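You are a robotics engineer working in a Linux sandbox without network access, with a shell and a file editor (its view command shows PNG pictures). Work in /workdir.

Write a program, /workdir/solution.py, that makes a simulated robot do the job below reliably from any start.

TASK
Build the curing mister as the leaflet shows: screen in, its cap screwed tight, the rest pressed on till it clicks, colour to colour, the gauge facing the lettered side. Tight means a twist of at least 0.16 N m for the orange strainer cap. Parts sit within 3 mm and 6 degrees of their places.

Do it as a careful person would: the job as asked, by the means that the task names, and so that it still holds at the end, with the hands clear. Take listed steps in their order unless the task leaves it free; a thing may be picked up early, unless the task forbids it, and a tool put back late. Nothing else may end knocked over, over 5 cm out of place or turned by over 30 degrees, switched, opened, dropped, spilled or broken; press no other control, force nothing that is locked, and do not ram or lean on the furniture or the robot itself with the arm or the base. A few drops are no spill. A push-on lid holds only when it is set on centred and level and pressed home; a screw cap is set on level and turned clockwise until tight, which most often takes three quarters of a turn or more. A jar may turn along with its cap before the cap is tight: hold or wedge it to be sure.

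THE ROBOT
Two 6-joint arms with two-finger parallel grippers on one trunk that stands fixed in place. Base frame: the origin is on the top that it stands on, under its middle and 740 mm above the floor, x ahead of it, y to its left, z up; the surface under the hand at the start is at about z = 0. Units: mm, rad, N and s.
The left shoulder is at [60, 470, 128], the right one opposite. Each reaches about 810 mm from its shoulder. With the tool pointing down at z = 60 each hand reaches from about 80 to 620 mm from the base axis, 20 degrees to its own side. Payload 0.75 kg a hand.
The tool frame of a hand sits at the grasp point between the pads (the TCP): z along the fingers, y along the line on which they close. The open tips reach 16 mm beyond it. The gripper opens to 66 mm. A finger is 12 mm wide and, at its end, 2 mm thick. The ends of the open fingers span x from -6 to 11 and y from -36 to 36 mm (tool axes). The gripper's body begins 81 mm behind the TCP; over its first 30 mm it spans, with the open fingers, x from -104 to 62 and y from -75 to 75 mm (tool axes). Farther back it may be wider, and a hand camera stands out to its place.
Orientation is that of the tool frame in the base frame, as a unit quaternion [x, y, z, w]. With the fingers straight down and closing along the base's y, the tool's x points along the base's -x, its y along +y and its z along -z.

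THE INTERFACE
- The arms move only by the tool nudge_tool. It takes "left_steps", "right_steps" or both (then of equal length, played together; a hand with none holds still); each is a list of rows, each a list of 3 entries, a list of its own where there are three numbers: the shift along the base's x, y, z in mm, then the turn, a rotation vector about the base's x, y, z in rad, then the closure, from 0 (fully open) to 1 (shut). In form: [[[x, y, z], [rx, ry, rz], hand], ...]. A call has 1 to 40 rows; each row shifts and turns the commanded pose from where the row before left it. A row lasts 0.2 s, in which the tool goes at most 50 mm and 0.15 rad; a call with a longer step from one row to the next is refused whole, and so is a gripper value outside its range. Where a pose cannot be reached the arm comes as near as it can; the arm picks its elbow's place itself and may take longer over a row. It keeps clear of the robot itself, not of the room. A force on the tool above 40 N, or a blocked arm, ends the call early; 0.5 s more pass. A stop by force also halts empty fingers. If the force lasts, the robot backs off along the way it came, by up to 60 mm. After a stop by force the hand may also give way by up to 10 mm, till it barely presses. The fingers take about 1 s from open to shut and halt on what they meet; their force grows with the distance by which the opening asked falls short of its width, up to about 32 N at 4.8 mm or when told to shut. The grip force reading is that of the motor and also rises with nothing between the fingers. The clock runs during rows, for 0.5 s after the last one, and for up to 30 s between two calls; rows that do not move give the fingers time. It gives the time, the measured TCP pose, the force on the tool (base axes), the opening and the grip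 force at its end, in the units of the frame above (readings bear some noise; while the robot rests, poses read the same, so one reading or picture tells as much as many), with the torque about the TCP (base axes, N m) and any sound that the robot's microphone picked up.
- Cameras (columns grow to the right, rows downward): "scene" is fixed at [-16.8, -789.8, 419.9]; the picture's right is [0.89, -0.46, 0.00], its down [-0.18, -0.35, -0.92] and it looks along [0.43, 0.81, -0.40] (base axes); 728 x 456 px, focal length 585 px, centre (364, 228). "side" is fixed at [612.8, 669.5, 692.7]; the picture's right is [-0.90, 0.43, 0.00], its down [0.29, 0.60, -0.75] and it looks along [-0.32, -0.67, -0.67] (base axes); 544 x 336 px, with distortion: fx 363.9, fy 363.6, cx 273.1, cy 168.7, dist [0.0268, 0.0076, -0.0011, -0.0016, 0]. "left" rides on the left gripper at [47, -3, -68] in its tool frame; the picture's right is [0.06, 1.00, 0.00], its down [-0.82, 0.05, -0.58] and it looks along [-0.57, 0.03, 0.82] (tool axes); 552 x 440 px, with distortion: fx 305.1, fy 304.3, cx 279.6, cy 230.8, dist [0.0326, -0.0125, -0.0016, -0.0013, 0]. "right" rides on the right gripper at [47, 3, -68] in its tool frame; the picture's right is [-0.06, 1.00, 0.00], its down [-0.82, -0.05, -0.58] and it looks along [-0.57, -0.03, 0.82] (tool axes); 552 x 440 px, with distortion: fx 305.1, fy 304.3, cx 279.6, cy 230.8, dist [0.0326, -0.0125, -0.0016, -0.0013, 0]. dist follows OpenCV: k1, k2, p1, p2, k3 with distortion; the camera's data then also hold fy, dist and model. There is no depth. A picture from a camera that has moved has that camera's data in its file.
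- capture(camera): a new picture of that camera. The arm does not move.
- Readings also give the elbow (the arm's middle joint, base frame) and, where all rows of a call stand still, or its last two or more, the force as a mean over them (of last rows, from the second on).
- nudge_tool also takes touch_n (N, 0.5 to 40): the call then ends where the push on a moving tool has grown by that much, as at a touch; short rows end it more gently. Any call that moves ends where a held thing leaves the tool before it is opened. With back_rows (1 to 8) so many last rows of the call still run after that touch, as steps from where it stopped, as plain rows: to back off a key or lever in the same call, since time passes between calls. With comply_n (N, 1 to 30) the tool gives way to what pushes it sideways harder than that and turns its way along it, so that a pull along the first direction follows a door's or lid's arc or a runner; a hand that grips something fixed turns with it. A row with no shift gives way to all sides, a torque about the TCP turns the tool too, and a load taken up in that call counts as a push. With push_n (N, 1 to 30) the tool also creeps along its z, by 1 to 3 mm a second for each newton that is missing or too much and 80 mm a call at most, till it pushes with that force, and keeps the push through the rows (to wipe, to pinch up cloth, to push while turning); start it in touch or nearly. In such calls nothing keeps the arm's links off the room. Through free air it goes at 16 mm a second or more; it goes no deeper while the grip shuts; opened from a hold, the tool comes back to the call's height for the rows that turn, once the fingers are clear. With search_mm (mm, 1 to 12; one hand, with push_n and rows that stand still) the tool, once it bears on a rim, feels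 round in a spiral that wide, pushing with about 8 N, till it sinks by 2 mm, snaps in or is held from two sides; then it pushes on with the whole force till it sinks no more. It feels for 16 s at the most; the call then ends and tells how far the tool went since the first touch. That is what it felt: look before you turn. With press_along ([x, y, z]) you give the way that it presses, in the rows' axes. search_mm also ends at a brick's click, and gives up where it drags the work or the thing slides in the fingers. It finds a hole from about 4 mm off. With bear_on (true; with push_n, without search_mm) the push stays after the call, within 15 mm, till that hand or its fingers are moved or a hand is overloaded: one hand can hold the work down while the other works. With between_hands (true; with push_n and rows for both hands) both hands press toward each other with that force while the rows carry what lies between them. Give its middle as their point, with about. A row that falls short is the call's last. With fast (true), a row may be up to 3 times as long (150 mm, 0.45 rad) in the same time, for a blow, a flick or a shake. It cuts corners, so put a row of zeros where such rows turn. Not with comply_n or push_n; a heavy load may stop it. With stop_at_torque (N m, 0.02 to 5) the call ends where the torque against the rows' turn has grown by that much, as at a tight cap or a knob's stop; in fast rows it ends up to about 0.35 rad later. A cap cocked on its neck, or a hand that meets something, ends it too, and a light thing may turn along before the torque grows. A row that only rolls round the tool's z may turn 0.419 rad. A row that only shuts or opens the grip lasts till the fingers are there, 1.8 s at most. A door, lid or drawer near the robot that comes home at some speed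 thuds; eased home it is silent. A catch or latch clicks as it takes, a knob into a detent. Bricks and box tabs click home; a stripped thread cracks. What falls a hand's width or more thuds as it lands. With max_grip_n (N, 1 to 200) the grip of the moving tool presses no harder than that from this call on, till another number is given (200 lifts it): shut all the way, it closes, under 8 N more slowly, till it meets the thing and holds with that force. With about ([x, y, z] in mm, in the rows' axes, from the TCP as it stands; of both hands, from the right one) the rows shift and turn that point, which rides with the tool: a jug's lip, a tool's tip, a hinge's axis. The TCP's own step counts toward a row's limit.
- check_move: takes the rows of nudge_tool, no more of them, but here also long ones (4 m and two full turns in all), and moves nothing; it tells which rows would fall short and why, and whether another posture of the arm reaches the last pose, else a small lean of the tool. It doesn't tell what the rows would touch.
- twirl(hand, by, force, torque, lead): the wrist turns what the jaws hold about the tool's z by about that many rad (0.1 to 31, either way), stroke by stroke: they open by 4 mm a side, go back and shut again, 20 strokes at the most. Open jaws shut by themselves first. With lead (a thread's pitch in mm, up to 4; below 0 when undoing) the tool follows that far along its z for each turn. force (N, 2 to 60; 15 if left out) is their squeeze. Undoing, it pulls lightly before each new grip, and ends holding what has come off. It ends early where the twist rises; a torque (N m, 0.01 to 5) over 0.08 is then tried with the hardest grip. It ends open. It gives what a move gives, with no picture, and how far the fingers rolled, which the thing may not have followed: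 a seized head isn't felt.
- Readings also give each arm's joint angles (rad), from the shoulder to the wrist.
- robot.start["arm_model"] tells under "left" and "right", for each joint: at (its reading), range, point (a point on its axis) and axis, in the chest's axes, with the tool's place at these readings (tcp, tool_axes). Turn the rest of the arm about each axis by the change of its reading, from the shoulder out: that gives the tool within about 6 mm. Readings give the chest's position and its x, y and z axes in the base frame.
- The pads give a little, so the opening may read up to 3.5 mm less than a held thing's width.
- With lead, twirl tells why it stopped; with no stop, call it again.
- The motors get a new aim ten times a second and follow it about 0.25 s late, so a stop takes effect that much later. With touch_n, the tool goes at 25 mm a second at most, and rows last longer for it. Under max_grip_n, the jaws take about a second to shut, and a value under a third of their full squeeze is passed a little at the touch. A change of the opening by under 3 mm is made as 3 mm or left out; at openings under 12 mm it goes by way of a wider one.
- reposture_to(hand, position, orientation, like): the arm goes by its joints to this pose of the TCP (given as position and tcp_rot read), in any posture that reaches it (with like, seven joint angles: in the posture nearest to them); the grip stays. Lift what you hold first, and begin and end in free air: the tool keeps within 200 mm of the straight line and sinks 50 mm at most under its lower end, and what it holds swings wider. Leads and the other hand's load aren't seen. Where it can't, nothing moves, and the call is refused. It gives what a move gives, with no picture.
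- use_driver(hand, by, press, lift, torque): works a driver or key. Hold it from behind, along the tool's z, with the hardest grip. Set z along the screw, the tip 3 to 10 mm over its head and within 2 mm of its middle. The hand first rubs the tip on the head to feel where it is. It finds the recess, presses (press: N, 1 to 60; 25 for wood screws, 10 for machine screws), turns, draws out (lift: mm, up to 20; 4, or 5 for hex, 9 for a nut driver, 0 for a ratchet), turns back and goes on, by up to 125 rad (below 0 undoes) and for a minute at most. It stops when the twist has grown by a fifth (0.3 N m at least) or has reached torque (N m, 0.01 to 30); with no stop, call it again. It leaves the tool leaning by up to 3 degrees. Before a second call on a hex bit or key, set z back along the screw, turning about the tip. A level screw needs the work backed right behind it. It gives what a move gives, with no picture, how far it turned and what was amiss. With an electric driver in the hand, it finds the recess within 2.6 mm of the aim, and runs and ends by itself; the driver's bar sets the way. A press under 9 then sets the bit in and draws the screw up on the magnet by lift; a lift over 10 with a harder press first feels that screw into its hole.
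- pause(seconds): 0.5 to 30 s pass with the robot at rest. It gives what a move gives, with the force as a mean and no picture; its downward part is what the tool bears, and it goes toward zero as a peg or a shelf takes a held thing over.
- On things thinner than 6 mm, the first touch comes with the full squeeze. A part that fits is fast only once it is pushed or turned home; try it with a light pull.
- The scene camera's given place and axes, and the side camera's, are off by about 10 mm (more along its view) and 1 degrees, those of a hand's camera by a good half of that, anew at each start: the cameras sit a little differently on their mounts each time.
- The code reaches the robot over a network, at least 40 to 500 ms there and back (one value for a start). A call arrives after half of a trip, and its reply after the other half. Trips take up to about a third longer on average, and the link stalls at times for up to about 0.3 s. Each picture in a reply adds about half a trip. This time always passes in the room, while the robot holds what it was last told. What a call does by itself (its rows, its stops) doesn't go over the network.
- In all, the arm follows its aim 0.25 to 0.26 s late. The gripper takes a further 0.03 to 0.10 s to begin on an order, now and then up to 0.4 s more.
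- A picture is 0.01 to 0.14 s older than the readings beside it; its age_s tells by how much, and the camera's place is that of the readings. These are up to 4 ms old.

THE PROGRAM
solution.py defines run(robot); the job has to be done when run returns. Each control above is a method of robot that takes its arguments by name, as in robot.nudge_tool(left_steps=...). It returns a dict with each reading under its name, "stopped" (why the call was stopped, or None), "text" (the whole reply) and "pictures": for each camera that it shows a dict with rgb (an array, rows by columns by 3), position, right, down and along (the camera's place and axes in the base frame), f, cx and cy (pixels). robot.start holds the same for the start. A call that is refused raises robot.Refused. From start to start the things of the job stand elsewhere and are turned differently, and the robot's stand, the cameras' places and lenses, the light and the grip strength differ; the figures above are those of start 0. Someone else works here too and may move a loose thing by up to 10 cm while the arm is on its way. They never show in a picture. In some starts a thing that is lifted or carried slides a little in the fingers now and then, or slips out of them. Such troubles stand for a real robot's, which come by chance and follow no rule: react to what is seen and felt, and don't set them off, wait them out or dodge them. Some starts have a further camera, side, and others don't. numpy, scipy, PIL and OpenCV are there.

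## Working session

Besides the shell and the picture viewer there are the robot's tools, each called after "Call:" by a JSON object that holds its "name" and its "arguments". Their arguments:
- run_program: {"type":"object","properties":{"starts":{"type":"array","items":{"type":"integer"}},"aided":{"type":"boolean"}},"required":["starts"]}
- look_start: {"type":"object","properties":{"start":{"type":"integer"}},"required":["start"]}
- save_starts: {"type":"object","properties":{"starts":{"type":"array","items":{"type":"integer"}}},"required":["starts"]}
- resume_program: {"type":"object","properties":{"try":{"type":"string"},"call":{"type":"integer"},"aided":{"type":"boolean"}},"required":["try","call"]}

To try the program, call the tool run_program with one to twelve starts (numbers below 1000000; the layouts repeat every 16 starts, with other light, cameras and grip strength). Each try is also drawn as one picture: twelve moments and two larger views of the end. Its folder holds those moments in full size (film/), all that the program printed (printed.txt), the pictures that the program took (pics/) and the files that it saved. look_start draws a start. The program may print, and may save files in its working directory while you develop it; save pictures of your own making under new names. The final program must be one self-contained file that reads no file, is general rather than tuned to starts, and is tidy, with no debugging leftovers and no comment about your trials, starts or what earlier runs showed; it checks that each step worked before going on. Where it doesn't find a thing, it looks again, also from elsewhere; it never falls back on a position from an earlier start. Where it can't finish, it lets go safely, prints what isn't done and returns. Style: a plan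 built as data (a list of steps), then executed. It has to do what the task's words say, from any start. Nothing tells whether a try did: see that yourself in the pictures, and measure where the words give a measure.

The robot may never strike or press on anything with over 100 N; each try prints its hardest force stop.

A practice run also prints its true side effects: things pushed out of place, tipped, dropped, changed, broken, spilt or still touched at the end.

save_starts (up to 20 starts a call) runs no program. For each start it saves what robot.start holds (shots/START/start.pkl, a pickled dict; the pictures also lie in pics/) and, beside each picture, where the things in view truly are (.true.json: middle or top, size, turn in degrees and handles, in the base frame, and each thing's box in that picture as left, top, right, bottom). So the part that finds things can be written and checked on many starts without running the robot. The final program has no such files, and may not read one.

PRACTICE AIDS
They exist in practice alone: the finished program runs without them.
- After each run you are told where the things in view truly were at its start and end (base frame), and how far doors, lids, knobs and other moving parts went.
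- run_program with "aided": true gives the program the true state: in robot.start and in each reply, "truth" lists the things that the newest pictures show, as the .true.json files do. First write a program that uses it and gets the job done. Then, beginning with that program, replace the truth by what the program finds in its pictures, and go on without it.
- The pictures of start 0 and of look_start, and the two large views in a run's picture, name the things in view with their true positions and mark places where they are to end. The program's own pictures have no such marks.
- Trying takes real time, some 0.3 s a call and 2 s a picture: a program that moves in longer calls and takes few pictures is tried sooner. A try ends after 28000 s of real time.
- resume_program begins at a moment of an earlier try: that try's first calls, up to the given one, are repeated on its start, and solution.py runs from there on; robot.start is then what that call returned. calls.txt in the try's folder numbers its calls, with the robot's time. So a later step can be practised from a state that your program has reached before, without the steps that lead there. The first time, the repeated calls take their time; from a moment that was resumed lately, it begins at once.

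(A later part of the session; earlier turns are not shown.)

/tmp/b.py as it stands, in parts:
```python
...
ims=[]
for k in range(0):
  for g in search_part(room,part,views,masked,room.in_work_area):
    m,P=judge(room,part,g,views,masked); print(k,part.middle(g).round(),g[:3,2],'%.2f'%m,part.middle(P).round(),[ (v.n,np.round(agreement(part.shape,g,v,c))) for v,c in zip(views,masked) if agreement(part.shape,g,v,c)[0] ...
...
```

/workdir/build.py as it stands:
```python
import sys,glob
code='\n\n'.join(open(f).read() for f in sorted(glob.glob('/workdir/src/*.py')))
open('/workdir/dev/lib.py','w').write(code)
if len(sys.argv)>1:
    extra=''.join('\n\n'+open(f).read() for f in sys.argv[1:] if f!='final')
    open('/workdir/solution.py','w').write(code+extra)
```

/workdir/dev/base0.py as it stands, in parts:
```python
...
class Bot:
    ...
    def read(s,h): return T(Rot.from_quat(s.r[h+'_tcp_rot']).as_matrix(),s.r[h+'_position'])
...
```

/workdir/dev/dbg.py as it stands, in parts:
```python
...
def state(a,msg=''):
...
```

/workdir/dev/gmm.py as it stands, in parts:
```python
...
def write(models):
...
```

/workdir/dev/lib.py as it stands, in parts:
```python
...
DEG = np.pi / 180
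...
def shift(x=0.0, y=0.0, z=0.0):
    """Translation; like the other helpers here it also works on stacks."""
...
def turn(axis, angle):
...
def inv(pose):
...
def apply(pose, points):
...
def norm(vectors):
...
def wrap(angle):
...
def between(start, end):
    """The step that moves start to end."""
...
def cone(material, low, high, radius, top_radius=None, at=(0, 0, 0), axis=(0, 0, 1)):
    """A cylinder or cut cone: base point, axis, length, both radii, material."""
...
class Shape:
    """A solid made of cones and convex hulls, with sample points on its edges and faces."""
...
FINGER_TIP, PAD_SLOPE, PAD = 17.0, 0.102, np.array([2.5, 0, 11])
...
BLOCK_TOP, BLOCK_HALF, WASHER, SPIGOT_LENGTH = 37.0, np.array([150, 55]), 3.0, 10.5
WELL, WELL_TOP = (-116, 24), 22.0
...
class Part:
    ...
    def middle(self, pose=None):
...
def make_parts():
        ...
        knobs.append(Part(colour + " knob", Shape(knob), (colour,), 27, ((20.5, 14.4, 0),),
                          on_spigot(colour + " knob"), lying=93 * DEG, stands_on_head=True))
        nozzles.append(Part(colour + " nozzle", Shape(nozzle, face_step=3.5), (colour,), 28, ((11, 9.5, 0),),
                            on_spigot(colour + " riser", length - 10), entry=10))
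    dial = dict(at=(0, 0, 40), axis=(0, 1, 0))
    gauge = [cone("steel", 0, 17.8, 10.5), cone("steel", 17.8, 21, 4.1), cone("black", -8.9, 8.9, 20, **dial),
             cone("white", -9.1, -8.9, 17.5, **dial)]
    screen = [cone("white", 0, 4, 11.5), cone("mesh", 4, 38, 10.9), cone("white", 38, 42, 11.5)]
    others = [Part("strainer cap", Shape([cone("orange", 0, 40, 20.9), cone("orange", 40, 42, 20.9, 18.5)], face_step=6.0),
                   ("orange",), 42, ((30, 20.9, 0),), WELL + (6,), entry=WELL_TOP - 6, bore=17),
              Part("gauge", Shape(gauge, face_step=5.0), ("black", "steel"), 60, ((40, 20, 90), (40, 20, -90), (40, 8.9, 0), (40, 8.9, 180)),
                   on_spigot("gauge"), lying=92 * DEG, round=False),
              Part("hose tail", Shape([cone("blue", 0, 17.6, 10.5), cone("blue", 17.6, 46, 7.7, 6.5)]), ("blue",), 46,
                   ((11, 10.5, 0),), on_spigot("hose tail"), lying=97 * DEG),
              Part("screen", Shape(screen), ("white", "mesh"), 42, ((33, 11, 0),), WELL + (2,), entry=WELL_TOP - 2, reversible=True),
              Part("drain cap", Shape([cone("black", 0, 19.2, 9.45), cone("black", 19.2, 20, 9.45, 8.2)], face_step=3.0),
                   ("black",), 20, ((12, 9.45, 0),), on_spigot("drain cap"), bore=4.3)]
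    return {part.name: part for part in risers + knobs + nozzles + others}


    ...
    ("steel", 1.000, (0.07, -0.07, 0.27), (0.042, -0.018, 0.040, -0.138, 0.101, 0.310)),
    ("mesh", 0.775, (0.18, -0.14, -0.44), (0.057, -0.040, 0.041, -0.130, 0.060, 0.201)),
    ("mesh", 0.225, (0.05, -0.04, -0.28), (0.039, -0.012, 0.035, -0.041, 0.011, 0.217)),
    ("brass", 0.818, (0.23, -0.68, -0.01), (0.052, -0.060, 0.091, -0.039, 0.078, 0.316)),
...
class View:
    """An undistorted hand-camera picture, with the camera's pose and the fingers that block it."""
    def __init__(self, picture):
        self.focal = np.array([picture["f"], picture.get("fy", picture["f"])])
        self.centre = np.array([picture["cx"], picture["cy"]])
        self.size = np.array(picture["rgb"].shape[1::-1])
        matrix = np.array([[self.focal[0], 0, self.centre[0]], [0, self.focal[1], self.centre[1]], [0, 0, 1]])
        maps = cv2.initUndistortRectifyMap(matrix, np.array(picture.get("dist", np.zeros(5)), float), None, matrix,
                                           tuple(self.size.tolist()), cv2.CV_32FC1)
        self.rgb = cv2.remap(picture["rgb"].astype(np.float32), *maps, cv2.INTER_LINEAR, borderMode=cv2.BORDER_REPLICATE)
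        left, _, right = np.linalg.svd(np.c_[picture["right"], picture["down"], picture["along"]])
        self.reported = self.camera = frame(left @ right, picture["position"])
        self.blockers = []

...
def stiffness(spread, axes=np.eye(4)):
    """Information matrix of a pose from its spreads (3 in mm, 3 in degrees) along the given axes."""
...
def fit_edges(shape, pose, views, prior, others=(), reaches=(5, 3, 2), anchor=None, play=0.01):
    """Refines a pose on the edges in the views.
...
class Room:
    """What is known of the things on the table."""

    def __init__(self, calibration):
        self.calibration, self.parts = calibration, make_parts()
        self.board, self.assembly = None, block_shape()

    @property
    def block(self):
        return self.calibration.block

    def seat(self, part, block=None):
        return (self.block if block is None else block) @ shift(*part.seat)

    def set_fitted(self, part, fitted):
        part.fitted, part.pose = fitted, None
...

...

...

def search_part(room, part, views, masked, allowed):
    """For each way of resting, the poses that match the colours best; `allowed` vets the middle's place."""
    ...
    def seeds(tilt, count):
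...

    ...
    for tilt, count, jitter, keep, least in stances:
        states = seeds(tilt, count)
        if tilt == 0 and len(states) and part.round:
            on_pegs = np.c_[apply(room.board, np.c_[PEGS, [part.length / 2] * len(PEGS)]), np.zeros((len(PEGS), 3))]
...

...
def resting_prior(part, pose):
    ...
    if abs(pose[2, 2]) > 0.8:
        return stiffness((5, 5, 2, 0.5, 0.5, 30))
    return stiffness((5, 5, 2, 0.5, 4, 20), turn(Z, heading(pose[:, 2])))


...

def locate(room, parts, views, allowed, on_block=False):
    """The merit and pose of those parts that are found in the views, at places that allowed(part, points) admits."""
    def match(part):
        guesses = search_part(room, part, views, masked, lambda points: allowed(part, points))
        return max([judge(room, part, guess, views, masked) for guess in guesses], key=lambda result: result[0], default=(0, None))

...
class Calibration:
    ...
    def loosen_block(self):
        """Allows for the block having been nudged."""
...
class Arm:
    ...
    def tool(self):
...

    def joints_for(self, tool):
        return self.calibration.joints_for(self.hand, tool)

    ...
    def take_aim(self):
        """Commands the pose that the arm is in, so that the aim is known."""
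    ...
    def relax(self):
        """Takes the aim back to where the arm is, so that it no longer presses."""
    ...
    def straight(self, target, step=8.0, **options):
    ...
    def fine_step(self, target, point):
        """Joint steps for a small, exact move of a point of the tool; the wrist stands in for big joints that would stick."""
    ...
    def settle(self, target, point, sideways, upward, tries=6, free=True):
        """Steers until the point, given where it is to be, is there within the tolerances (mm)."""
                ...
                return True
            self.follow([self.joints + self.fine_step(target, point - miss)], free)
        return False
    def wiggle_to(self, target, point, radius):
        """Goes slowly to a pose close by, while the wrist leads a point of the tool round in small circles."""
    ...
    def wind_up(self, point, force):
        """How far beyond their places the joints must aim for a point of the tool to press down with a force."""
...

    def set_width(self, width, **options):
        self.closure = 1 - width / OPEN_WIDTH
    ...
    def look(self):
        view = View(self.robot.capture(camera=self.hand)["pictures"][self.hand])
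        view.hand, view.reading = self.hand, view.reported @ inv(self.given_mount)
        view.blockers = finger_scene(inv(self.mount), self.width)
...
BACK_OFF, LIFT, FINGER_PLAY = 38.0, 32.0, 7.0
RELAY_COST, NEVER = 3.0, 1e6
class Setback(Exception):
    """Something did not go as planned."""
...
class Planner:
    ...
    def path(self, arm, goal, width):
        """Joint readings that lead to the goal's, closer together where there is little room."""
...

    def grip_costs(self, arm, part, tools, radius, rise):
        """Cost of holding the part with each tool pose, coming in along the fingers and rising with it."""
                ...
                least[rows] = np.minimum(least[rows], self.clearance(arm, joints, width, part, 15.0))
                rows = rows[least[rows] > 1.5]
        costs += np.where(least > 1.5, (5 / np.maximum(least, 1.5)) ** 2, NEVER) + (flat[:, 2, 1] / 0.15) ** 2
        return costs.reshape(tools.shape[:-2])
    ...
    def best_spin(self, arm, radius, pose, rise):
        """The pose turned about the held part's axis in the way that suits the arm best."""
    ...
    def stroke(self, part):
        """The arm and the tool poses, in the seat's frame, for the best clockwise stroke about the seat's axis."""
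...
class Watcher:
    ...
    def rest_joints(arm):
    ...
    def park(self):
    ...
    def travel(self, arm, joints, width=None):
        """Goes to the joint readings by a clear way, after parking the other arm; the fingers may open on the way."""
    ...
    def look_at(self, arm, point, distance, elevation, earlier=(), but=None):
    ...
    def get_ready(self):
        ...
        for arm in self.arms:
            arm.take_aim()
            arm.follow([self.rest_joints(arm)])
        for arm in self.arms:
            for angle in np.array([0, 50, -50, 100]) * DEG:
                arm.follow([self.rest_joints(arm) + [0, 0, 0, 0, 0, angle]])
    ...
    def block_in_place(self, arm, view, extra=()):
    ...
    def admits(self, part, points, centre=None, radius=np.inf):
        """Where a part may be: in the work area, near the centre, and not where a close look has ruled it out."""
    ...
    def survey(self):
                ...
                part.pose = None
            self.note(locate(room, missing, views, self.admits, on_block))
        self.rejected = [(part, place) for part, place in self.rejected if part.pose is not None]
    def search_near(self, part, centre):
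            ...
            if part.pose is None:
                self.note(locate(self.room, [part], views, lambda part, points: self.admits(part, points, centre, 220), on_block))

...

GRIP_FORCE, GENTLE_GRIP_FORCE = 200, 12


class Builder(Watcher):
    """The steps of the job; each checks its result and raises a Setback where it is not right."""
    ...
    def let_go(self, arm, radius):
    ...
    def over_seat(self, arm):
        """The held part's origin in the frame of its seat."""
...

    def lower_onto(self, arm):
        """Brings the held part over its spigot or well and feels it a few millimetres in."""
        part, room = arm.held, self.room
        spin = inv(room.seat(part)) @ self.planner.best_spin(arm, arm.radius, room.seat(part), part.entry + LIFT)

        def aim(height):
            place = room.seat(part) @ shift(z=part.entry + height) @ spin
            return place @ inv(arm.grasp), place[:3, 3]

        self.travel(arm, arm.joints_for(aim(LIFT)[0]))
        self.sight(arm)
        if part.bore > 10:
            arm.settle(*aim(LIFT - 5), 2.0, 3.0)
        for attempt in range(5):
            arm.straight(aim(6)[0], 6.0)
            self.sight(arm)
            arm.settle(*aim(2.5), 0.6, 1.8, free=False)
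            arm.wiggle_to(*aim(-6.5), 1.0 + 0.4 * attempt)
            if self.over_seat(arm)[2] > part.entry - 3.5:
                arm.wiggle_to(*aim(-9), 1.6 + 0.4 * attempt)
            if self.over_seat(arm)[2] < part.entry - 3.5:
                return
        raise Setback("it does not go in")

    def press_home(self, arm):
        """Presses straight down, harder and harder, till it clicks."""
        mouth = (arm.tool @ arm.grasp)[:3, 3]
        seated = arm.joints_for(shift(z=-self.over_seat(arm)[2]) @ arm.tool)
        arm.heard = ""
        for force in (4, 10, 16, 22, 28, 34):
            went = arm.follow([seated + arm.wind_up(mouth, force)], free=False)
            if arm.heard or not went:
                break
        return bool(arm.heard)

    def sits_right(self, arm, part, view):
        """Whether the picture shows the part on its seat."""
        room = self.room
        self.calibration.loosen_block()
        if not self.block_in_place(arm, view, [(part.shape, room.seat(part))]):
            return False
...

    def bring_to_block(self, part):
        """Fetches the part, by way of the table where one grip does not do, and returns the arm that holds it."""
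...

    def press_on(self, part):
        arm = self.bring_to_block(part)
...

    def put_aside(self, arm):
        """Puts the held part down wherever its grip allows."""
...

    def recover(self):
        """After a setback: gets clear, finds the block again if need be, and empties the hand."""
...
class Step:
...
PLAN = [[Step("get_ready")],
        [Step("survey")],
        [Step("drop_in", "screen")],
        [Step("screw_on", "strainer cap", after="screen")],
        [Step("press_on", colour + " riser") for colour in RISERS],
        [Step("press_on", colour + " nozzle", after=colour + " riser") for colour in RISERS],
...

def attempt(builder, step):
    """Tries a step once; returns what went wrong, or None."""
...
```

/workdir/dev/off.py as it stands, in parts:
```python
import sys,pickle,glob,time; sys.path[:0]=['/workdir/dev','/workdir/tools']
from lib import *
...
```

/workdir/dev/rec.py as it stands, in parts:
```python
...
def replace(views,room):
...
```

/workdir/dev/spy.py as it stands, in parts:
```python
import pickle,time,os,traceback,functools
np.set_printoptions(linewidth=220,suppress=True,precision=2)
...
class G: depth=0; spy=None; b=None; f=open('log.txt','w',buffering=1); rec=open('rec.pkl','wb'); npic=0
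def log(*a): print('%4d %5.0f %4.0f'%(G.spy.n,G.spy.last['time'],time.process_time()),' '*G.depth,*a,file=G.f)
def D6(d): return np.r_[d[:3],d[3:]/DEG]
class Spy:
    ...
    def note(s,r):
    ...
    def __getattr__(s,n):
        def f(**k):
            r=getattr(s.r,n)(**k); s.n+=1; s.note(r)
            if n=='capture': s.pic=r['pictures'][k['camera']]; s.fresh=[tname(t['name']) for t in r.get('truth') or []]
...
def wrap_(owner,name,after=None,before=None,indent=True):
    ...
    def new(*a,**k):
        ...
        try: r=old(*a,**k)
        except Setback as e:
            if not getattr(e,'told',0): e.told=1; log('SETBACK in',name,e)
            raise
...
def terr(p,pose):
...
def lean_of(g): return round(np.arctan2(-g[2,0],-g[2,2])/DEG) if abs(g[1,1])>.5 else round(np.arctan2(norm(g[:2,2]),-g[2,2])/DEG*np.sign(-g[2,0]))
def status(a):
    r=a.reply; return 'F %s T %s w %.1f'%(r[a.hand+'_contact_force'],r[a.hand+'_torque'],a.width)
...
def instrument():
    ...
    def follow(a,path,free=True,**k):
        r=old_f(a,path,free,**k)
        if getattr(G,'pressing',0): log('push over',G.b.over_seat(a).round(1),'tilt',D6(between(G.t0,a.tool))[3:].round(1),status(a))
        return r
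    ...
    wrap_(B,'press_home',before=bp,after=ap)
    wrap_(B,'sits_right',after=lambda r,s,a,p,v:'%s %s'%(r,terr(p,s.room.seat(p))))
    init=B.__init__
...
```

View /workdir/view/m.png

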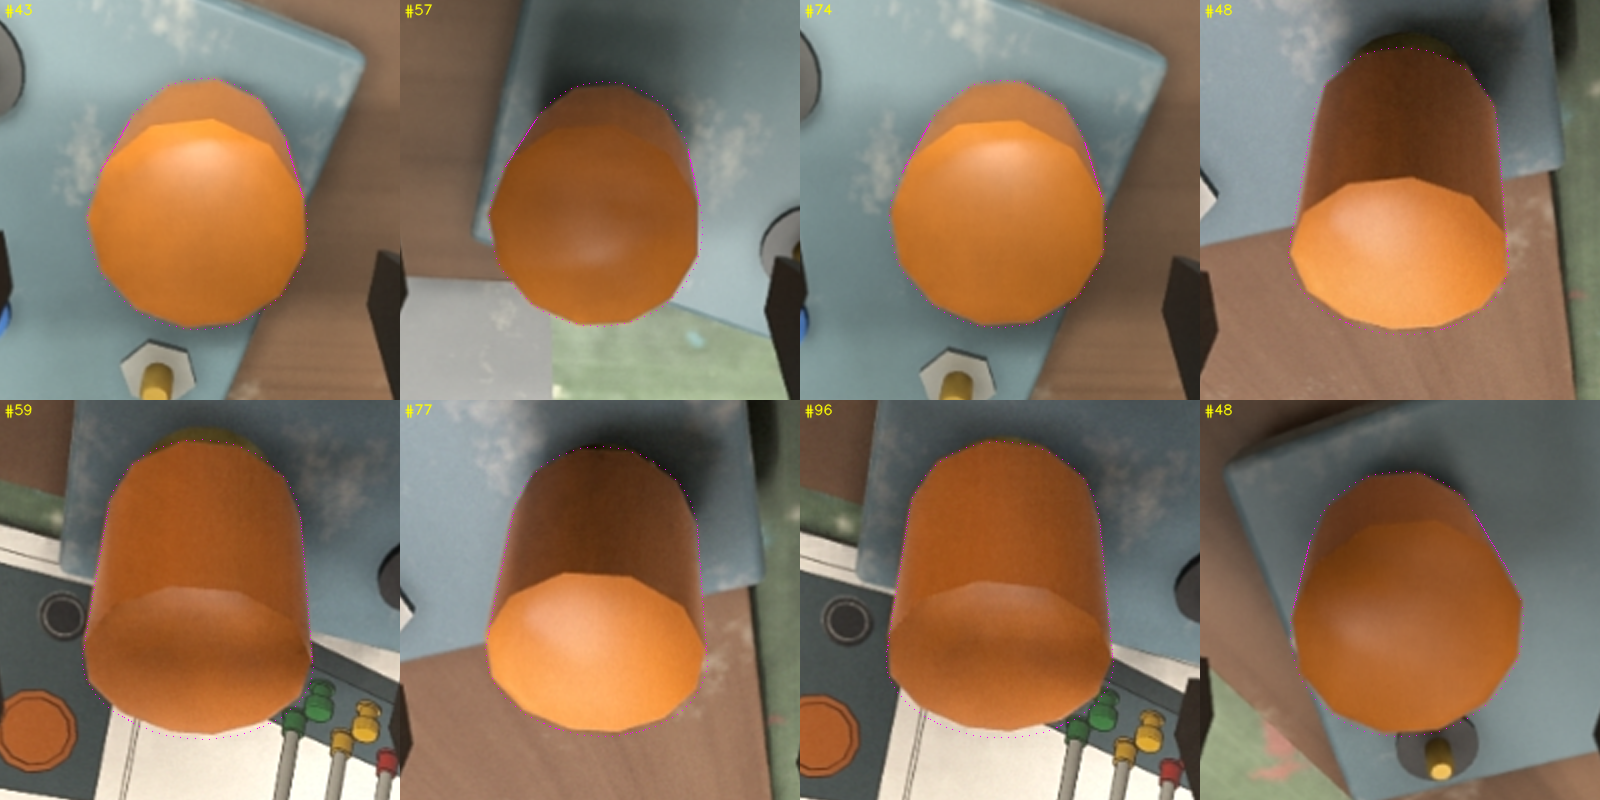

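```bash
cd /workdir; cat > tools/ed.py <<'E'
def sub(path,old,new):
    p='/workdir/src/'+path if not path.startswith(('/','dev')) else path
    import glob
    p=glob.glob(p+'*')[0]; s=open(p).read(); assert s.count(old)==1,(p,s.count(old),old[:70]); open(p,'w').write(s.replace(old,new))
def swap(path,start,end,new):
    import glob
    p=glob.glob('/workdir/src/'+path+'*')[0]; s=open(p).read(); assert s.count(start)==1,(p,s.count(start),start); a=s.index(start); b=s.index(end,a+1) if end else len(s); open(p,'w').write(s[:a]+new+s[b:])
E
cat > /tmp/e.py <<'E'
import sys; sys.path.insert(0,'/workdir/tools')
from ed import *
sub('25','''Shape([cone("orange", 0, 40, 20.9), cone("orange", 40, 42, 20.9, 18.5)], face_step=6.0),
                   ("orange",), 42, ((30, 20.9, 0),), WELL + (6,), entry=WELL_TOP - 6, bore=17),''','''Shape([cone("orange", 0, 39, 20.7), cone("orange", 39, 42, 20.7, 17.7)], face_step=6.0),
                   ("orange",), 42, ((30, 20.7, 0),), WELL + (8,), entry=WELL_TOP - 8, bore=17),''')
sub('25','WELL + (2,), entry=WELL_TOP - 2,','WELL + (0,), entry=WELL_TOP,')
sub('30','''    ("mesh", 0.775,''','''    ("mesh", 0.250, (0.03, -0.02, 0.25), (0.039, -0.012, 0.035, 0.000, 0.000, 0.330)),
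    ("mesh", 0.500,''')
sub('30','("mesh", 0.225,','("mesh", 0.250,')
sub('40','return stiffness((5, 5, 2, 0.5, 0.5, 30))','return stiffness((5, 5, 2, 0.5, 0.5, 0.5 if part.round else 30))')
sub('50','''            self.follow([self.joints + self.fine_step(target, point - miss)], free)''','''            self.follow([self.joints + self.fine_step(target, point - miss)], free or miss[2] > 0)''')
sub('50','''        view = View(self.robot.capture(camera=self.hand)["pictures"][self.hand])
''','''        reply = self.robot.capture(camera=self.hand)
        view, self.heard = View(reply["pictures"][self.hand]), self.heard + str(reply.get("heard") or "")
''')
sub('50','''    def set_width(self''','''    def twist(self, point):
        """The torque on the tool about the upright axis through a point, in N m and anticlockwise."""
        lever = (self.tool[:3, 3] - point) / 1000
        return (self.reply[self.hand + "_torque"] + np.cross(lever, self.reply[self.hand + "_contact_force"]))[2]

    def set_width(self''')
sub('70','''            arm.take_aim()
            arm.follow([self.rest_joints(arm)])
        for arm in self.arms:
''','''            arm.follow([self.rest_joints(arm)], free=False)
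        for arm in self.arms:
            arm.take_aim()
''')
sub('80','GRIP_FORCE, GENTLE_GRIP_FORCE = 200, 12','''GRIP_FORCE, GENTLE_GRIP_FORCE = 200, 12
# With this grip the pads slip on the cap at about twice the twist asked for, so the thread cannot strip.
TURNING_GRIP_FORCE = 10
THREAD_LENGTH, THREAD_PITCH = 6.0, 2.0''')
swap('80','    def lower_onto','    def bring_to_block','''    def lower_onto(self, arm):
        """Brings the held part over its spigot or well and feels it a few millimetres in."""
        part, room = arm.held, self.room
        spin = inv(room.seat(part)) @ self.planner.best_spin(arm, arm.radius, room.seat(part), part.entry + LIFT)

        def aim(height):
            place = room.seat(part) @ shift(z=part.entry + height) @ spin
            return place @ inv(arm.grasp), place[:3, 3]

        def sight():
            self.sight(arm)
            if self.planner.grip_costs(arm, part, aim(-part.entry)[0][None], arm.radius, part.entry, -1.0)[0] >= NEVER:
                raise Setback("it has shifted in the fingers")

        self.travel(arm, arm.joints_for(aim(LIFT)[0]))
        sight()
        if part.bore > 10:
            arm.settle(*aim(LIFT - 5), 2.0, 3.0)
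        for attempt in range(6):
            arm.straight(aim(6)[0], 6.0)
            sight()
            arm.settle(*aim(2.5), 0.6, 1.8)
            arm.wiggle_to(*aim(-6.5), 1.0 + 0.3 * attempt)
            if self.over_seat(arm)[2] > part.entry - 4:
                arm.wiggle_to(*aim(-8), 1.6 + 0.3 * attempt)
            if self.over_seat(arm)[2] < part.entry - 4:
                return
        raise Setback("it does not go in")

    def press_home(self, arm):
        """Presses straight down, harder and harder; True once it has clicked."""
        mouth = (arm.tool @ arm.grasp)[:3, 3]
        seated = arm.joints_for(shift(z=-self.over_seat(arm)[2]) @ arm.tool)
        for force in (4, 10, 16, 22, 28, 34):
            if arm.clicked or not arm.follow([seated + arm.wind_up(mouth, force)], free=False):
                break
        return arm.clicked

    def fit_on_seat(self, arm, part, view, heights=(0,)):
        """The part's step from its seat as the picture shows it, or None if it does not show there."""
        room = self.room
        self.calibration.loosen_block()
        if not self.block_in_place(arm, view, [(part.shape, room.seat(part))]):
            return None
        seat, prior = room.seat(part), stiffness((1, 1, 4, 2, 2, 0.5 if part.round else 10))
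        fit = max((fit_edges(part.shape, seat @ shift(z=height), [view], prior, [(room.assembly, room.block)], (9, 6, 4, 3, 2))
                   for height in heights), key=lambda fit: fit.support)
        return between(seat, fit.pose) if fit.support > 0.45 and fit.count > 15 else None

    def sits_right(self, arm, part):
        """Whether the part is seen on its seat, from where the hand is or from one of two other sides."""
        views = [arm.look()]
        while True:
            miss = self.fit_on_seat(arm, part, views[-1])
            if miss is not None and norm(miss[:3]) < 3 and norm(miss[3:]) < 6 * DEG:
                return True
            if len(views) == 3:
                return False
            views.append(self.look_at(arm, part.middle(self.room.seat(part)), 140 + 0.6 * part.length, 40, views, part))

''')
sub('50','''    def joints_for(self, tool):
        return self.calibration.joints_for''','''    @property
    def clicked(self):
        return "snap" in self.heard or "click" in self.heard

    def joints_for(self, tool):
        return self.calibration.joints_for''')
swap('80','    def press_on','    def put_aside','''    def release_on_seat(self, arm):
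        """Lets go of the held part and says whether it then sits right."""
        part = arm.held
        self.let_go(arm, arm.radius)
        part.pose = self.room.seat(part)
        try:
            return self.sits_right(arm, part)
        finally:
            self.room.set_fitted(part, True)

    def press_on(self, part):
        if part.fitted:
            raise Setback("it clicked, but is not seen on its seat")
        arm = self.bring_to_block(part)
        arm.heard = ""
        for _ in range(3):
            self.lower_onto(arm)
            if self.press_home(arm):
                if not self.release_on_seat(arm):
                    raise Setback("it clicked, but is not seen on its seat")
                return
            arm.relax()
            arm.straight(shift(z=part.entry + 10) @ arm.tool, 3.0, free=False)
        raise Setback("it does not click")

    def drop_in(self, part):
        arm = self.bring_to_block(part)
        self.lower_onto(arm)
        arm.straight(shift(z=-self.over_seat(arm)[2]) @ arm.tool, 2.0, free=False)
        if not self.release_on_seat(arm):
            self.room.set_fitted(part, False)
            raise Setback("it is not seen in the well")

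    def screw_on(self, part):
        if not part.fitted:
            arm = self.bring_to_block(part)
            self.lower_onto(arm)
            self.let_go(arm, arm.radius)
        self.room.set_fitted(part, False)
        part.pose = self.room.seat(part) @ shift(z=THREAD_LENGTH)
        try:
            self.tighten(part)
        finally:
            self.room.set_fitted(part, True)

    def tighten(self, part):
        """Turns the cap stroke by stroke, till it is down and has twice in a row resisted."""
        arm, tools = self.planner.stroke(part)
        twists, height, resisted = [], THREAD_LENGTH, 0
        for _ in range(int(8 * 72 / len(tools))):
            height = self.grip_cap(arm, part, tools[0], height)
            twists.append(self.turn_cap(arm, part, tools, height, twists))
            resisted = resisted + 1 if np.isnan(twists[-1][-1]) else 0
            self.let_go(arm, 23)
            if resisted >= 2 and height < THREAD_LENGTH / 2:
                return
            if resisted >= 4:
                break
        raise Setback("it does not screw down")

    def grip_cap(self, arm, part, tool, height):
        """Takes the cap with a grip that can slip, and returns how high it is over its seat."""
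        self.travel(arm, arm.joints_for(self.room.seat(part) @ shift(z=height) @ tool @ shift(z=-BACK_OFF)), 60)
        miss = self.fit_on_seat(arm, part, arm.look(), (0, THREAD_LENGTH, 2 * THREAD_LENGTH))
        if miss is None:
            self.block_in_doubt = True
            raise Setback("it is not seen on the well")
        part.pose = self.room.seat(part) @ shift(z=miss[2])
        target = part.pose @ tool
        arm.straight(target)
        arm.settle(target, apply(target, PAD), 1.0, 1.5, tries=4)
        arm.set_width(0, max_grip_n=TURNING_GRIP_FORCE)
        return miss[2]

    def turn_cap(self, arm, part, tools, height, earlier):
        """One stroke. Returns the twist after each step, and NaN from where it has risen above that of earlier strokes."""
        tools = part.pose @ tools
        pads, width = apply(tools[0], PAD), arm.width
        tools = shift(*(apply(arm.tool, PAD) - pads)) @ tools
        steps = tools[1:len(tools) - (len(tools) - 1) % 3].reshape(-1, 3, 4, 4)
        twists, rises = np.full(len(steps) + 1, np.nan), [0]
        for index, step in enumerate(steps):
            went = arm.follow(list(arm.joints_for(step) + arm.wind_up(pads, 3 * (height > THREAD_LENGTH - THREAD_PITCH))), free=False)
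            usual = [stroke[index] for stroke in earlier if not np.isnan(stroke[index])]
            twists[index] = arm.twist(pads)
            rises.append(twists[index] - np.median(usual or twists[:index + 1]))
            if not went or rises[-1] > 0.22 or min(rises[-2:]) > 0.12 or arm.width < width - 2:
                twists[max(index - 1, 0):] = np.nan
                return twists
        twists[-1] = 0
        return twists

''')
sub('80','''    def recover(self):''','''    def finish(self):
        """Empties the hand, if need be where it is, and takes it out of the way."""
        arm = self.active
        if arm and arm.held:
            self.let_go(arm, arm.radius)
        self.park()

    def recover(self):''')
sub('60','def grip_costs(self, arm, part, tools, radius, rise):','def grip_costs(self, arm, part, tools, radius, rise, needed=1.5):')
sub('60','rows = rows[least[rows] > 1.5]','rows = rows[least[rows] > needed]')
sub('60','np.where(least > 1.5, (5','np.where(least > needed, (5')
swap('90','def attempt',None,'''def attempt(builder, step, troubles):
    """Tries a step once; returns what went wrong, or None."""
    parts = builder.room.parts
    if step.after and not parts[step.after].fitted:
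        return f"the {step.after} has to come first"
    try:
        getattr(builder, step.action)(*[parts[step.part]] if step.part else [])
    except troubles as trouble:
        for _ in range(3):
            try:
                builder.recover()
                break
            except troubles:
                continue
        return str(trouble)


def run(robot):
    builder, troubles, undone = Builder(robot), (Setback, robot.Refused, ValueError), []
    for stage in PLAN:
        for _ in range(4):
            results = [(step, attempt(builder, step, troubles)) for step in stage]
            stage = [step for step, trouble in results if trouble]
        undone += [f"{step.part or step.action}: {trouble}" for step, trouble in results if trouble]
        if builder.room.board is None and undone:
            undone.append("all later steps")
            break
    attempt(builder, Step("finish"), troubles)
    for line in undone:
        print("not done:", line)
''')
sub('dev/spy.py',"        except Setback as e:\n","        except ValueError as e:\n            if not getattr(e,'told',0): e.told=1; log('VALUEERROR',traceback.format_exc())\n            raise\n        except Setback as e:\n")
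sub('dev/spy.py',"""    wrap_(B,'sits_right',after=lambda r,s,a,p,v:'%s %s'%(r,terr(p,s.room.seat(p))))""","""    wrap_(B,'sits_right',after=lambda r,s,a,p:'%s %s %s'%(r,terr(p,s.room.seat(p)),true_seat(p)))
    wrap_(B,'fit_on_seat',after=lambda r,s,a,p,v,*x:'#%d %s'%(v.n,None if r is None else D6(r).round(1)))
    wrap_(B,'turn_cap',after=lambda r,s,a,p,*x:'%s w %.1f'%((r*100).round(),a.width))
    wrap_(B,'grip_cap',after=lambda r,s,a,p,*x:'h %.1f w %.1f %s'%(r,a.width,true_seat(p)))
    wrap_(Planner,'stroke',after=lambda r,s,p:'%s %d deg lean %d'%(r[0].hand,5*len(r[1]),lean_of(r[1][0])))""")
sub('dev/spy.py',"def status(a):","""def true_seat(p):
    t=G.spy.truth.get(p.name); b=G.spy.truth.get('mister block')
    if t is None or b is None: return ''
    B=shift(*b['centre'][:2],BLOCK_TOP)@turn(Z,b['yaw']*DEG)
    return 'TRUE off %s tilt %s yaw %.0f blk %s %s'%((t['centre']-p.middle(B@shift(*p.seat))).round(),t['tilt'],wrap((t['yaw']-b['yaw'])*DEG)/DEG,b['centre'][:2],b['yaw'])
def status(a):""")
sub('dev/spy.py',"""        r=old_f(a,path,free,**k)
""","""        q0,a0,w0,ls=a.joints,a.aim.copy(),a.lag.ways.copy(),a.lag.state.copy()
        r=old_f(a,path,free,**k)
        pickle.dump(dict(move=a.hand,call=G.spy.n,q0=q0,a0=a0,w0=w0,lag=ls,goal=np.array(path[-1]),steps=len(path),aim=a.aim,q=a.joints,ways=a.lag.ways,free=free,ok=r,by=sys._getframe(1).f_code.co_name,F=a.reply[a.hand+'_contact_force']),G.rec)
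""")
sub('dev/spy.py',"import pickle,","import sys,pickle,")
sub('dev/spy.py',"""            r=getattr(s.r,n)(**k); s.n+=1; s.note(r)""","""            try: r=getattr(s.r,n)(**k)
            except s.Refused as e: log('REFUSED',n,e); raise
            s.n+=1; s.note(r)""")
E
python3 /tmp/e.py; python3 build.py dev/spy.py; cd /tmp && python3 -c "import sys; sys.path.insert(0,'/workdir'); import solution" && sed -i 's/for k in range(0)/for k in range(2)/' /tmp/b.py && python3 /tmp/b.py | cut -c1-90
```

```text
0 [587. 268.  11.] [ 1.    0.06 -0.03] 0.11 [586. 270.  14.] [(9, array([923., 261.])), (1
0 [583. 268.  13.] [-0.99 -0.11 -0.06] 0.13 [587. 269.  13.] [(9, array([940., 210.])), (1
0 [605. 269.  12.] [1.   0.01 0.01] 0.11 [603. 270.  15.] [(5, array([1., 0.])), (9, array
0 [ 662. -167.   21.] [0. 0. 1.] 0.15 [ 658. -171.   21.] [(5, array([985., 410.])), (6, a
0 [614. 268.  24.] [0. 0. 1.] 0.09 [607. 268.  24.] [(5, array([4., 2.])), (9, array([898.
1 [585. 269.  11.] [0.98 0.18 0.02] 0.15 [587. 269.  11.] [(9, array([928., 271.])), (10, 
1 [585. 269.  14.] [-0.99 -0.12 -0.04] 0.12 [587. 269.  13.] [(9, array([936., 218.])), (1
1 [157. 219.  10.] [-0.99 -0.1   0.09] 0.40 [157. 220.  10.] [(12, array([893., 174.])), (
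1 [583. 268.  20.] [0. 0. 1.] 0.13 [582. 267.  17.] [(9, array([870., 260.])), (10, array(
1 [711. 281.  22.] [0. 0. 1.] 0.23 [707. 278.  22.] [(6, array([868., 449.])), (9, array([
true
0.49593608302583475 [157.1  219.78   7.57] [-1.    0.01 -0.08] -5.557435619817424
12 [953. 246.] 95.0 [9, 22]
13 [336.  92.] 0.0 [13, 18]
14 [939. 235.] 0.0 [10, 13]
15 [800. 310.] 22.0 [30, 39]
23 [504. 260.] 35.0 [10, 6]
```

```bash
cd /workdir; cat > /tmp/e.py <<'E'
import sys; sys.path.insert(0,'/workdir/tools')
from ed import *
swap('35','        self.focal = np.array([picture','        self.rgb = cv2.remap','''        size, distortion = picture["rgb"].shape[1::-1], np.array(picture.get("dist", np.zeros(5)), float)
        lens = np.array([[picture["f"], 0, picture["cx"]], [0, picture.get("fy", picture["f"]), picture["cy"]], [0, 0, 1]])
        ideal = cv2.getOptimalNewCameraMatrix(lens, distortion, size, 0)[0]
        self.size, self.focal, self.centre = np.array(size), ideal.diagonal()[:2], ideal[:2, 2]
        maps = cv2.initUndistortRectifyMap(lens, distortion, None, ideal, size, cv2.CV_32FC1)
''')
sub('40','def search_part(room, part, views, masked, allowed):','def search_part(room, part, views, masked, allowed, effort):')
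sub('40','        states = seeds(tilt, count)\n','        states, keep, least = seeds(tilt, count * effort), keep * effort, least * effort\n')
sub('40','def locate(room, parts, views, allowed, on_block=False):','def locate(room, parts, views, allowed, on_block=False, effort=1):')
sub('40','lambda points: allowed(part, points))','lambda points: allowed(part, points), effort)')
sub('70','self.note(locate(room, missing, views, self.admits, on_block))','self.note(locate(room, missing, views, self.admits, on_block, 4 if len(missing) < 4 else 1))')
sub('70','self.admits(part, points, centre, 220), on_block))','self.admits(part, points, centre, 220), on_block, 3))')
E
python3 /tmp/e.py; python3 build.py dev/spy.py; sed -i 's/room.in_work_area)/room.in_work_area,4)/; s/^    m,P=judge(room,part,g,views,masked); print.*/    m,P=judge(room,part,g,views,masked); m>.3 and print(k,part.middle(g).round(),"%.2f"%m,part.middle(P).round())/; s/range(2)/range(4)/' /tmp/b.py; time python3 /tmp/b.py | cut -c1-90
```

```text
0 [709. 273.  12.] 0.35 [706. 272.  14.]
0 [711. 276.  14.] 0.31 [709. 282.  15.]
0 [157. 220.   9.] 0.43 [157. 219.   9.]
0 [157. 218.  11.] 0.43 [157. 219.   9.]
1 [708. 281.  14.] 0.32 [711. 284.  13.]
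1 [156. 219.  10.] 0.45 [155. 219.  11.]
2 [157. 219.   9.] 0.43 [157. 219.   9.]
2 [157. 219.  10.] 0.43 [156. 219.   9.]
3 [711. 279.  14.] 0.30 [710. 283.  14.]
3 [706. 269.  18.] 0.33 [691. 267.  24.]
3 [158. 219.   9.] 0.46 [157. 220.   8.]
3 [156. 217.  11.] 0.45 [155. 219.  11.]
true
0.45863568476222616 [157.28 220.24   7.34] [-0.99  0.03 -0.1 ] -6.273282655358229
12 [933. 233.] 39.0 [10, 17]
13 [222.  32.] 0.0 [12, 10]
14 [932. 234.] 299.0 [8, 14]
15 [703. 252.] 34.0 [33, 46]
23 [243. 140.] 0.0 [10, 6]
real	0m20.569s
user	0m19.550s
sys	0m1.706s
```

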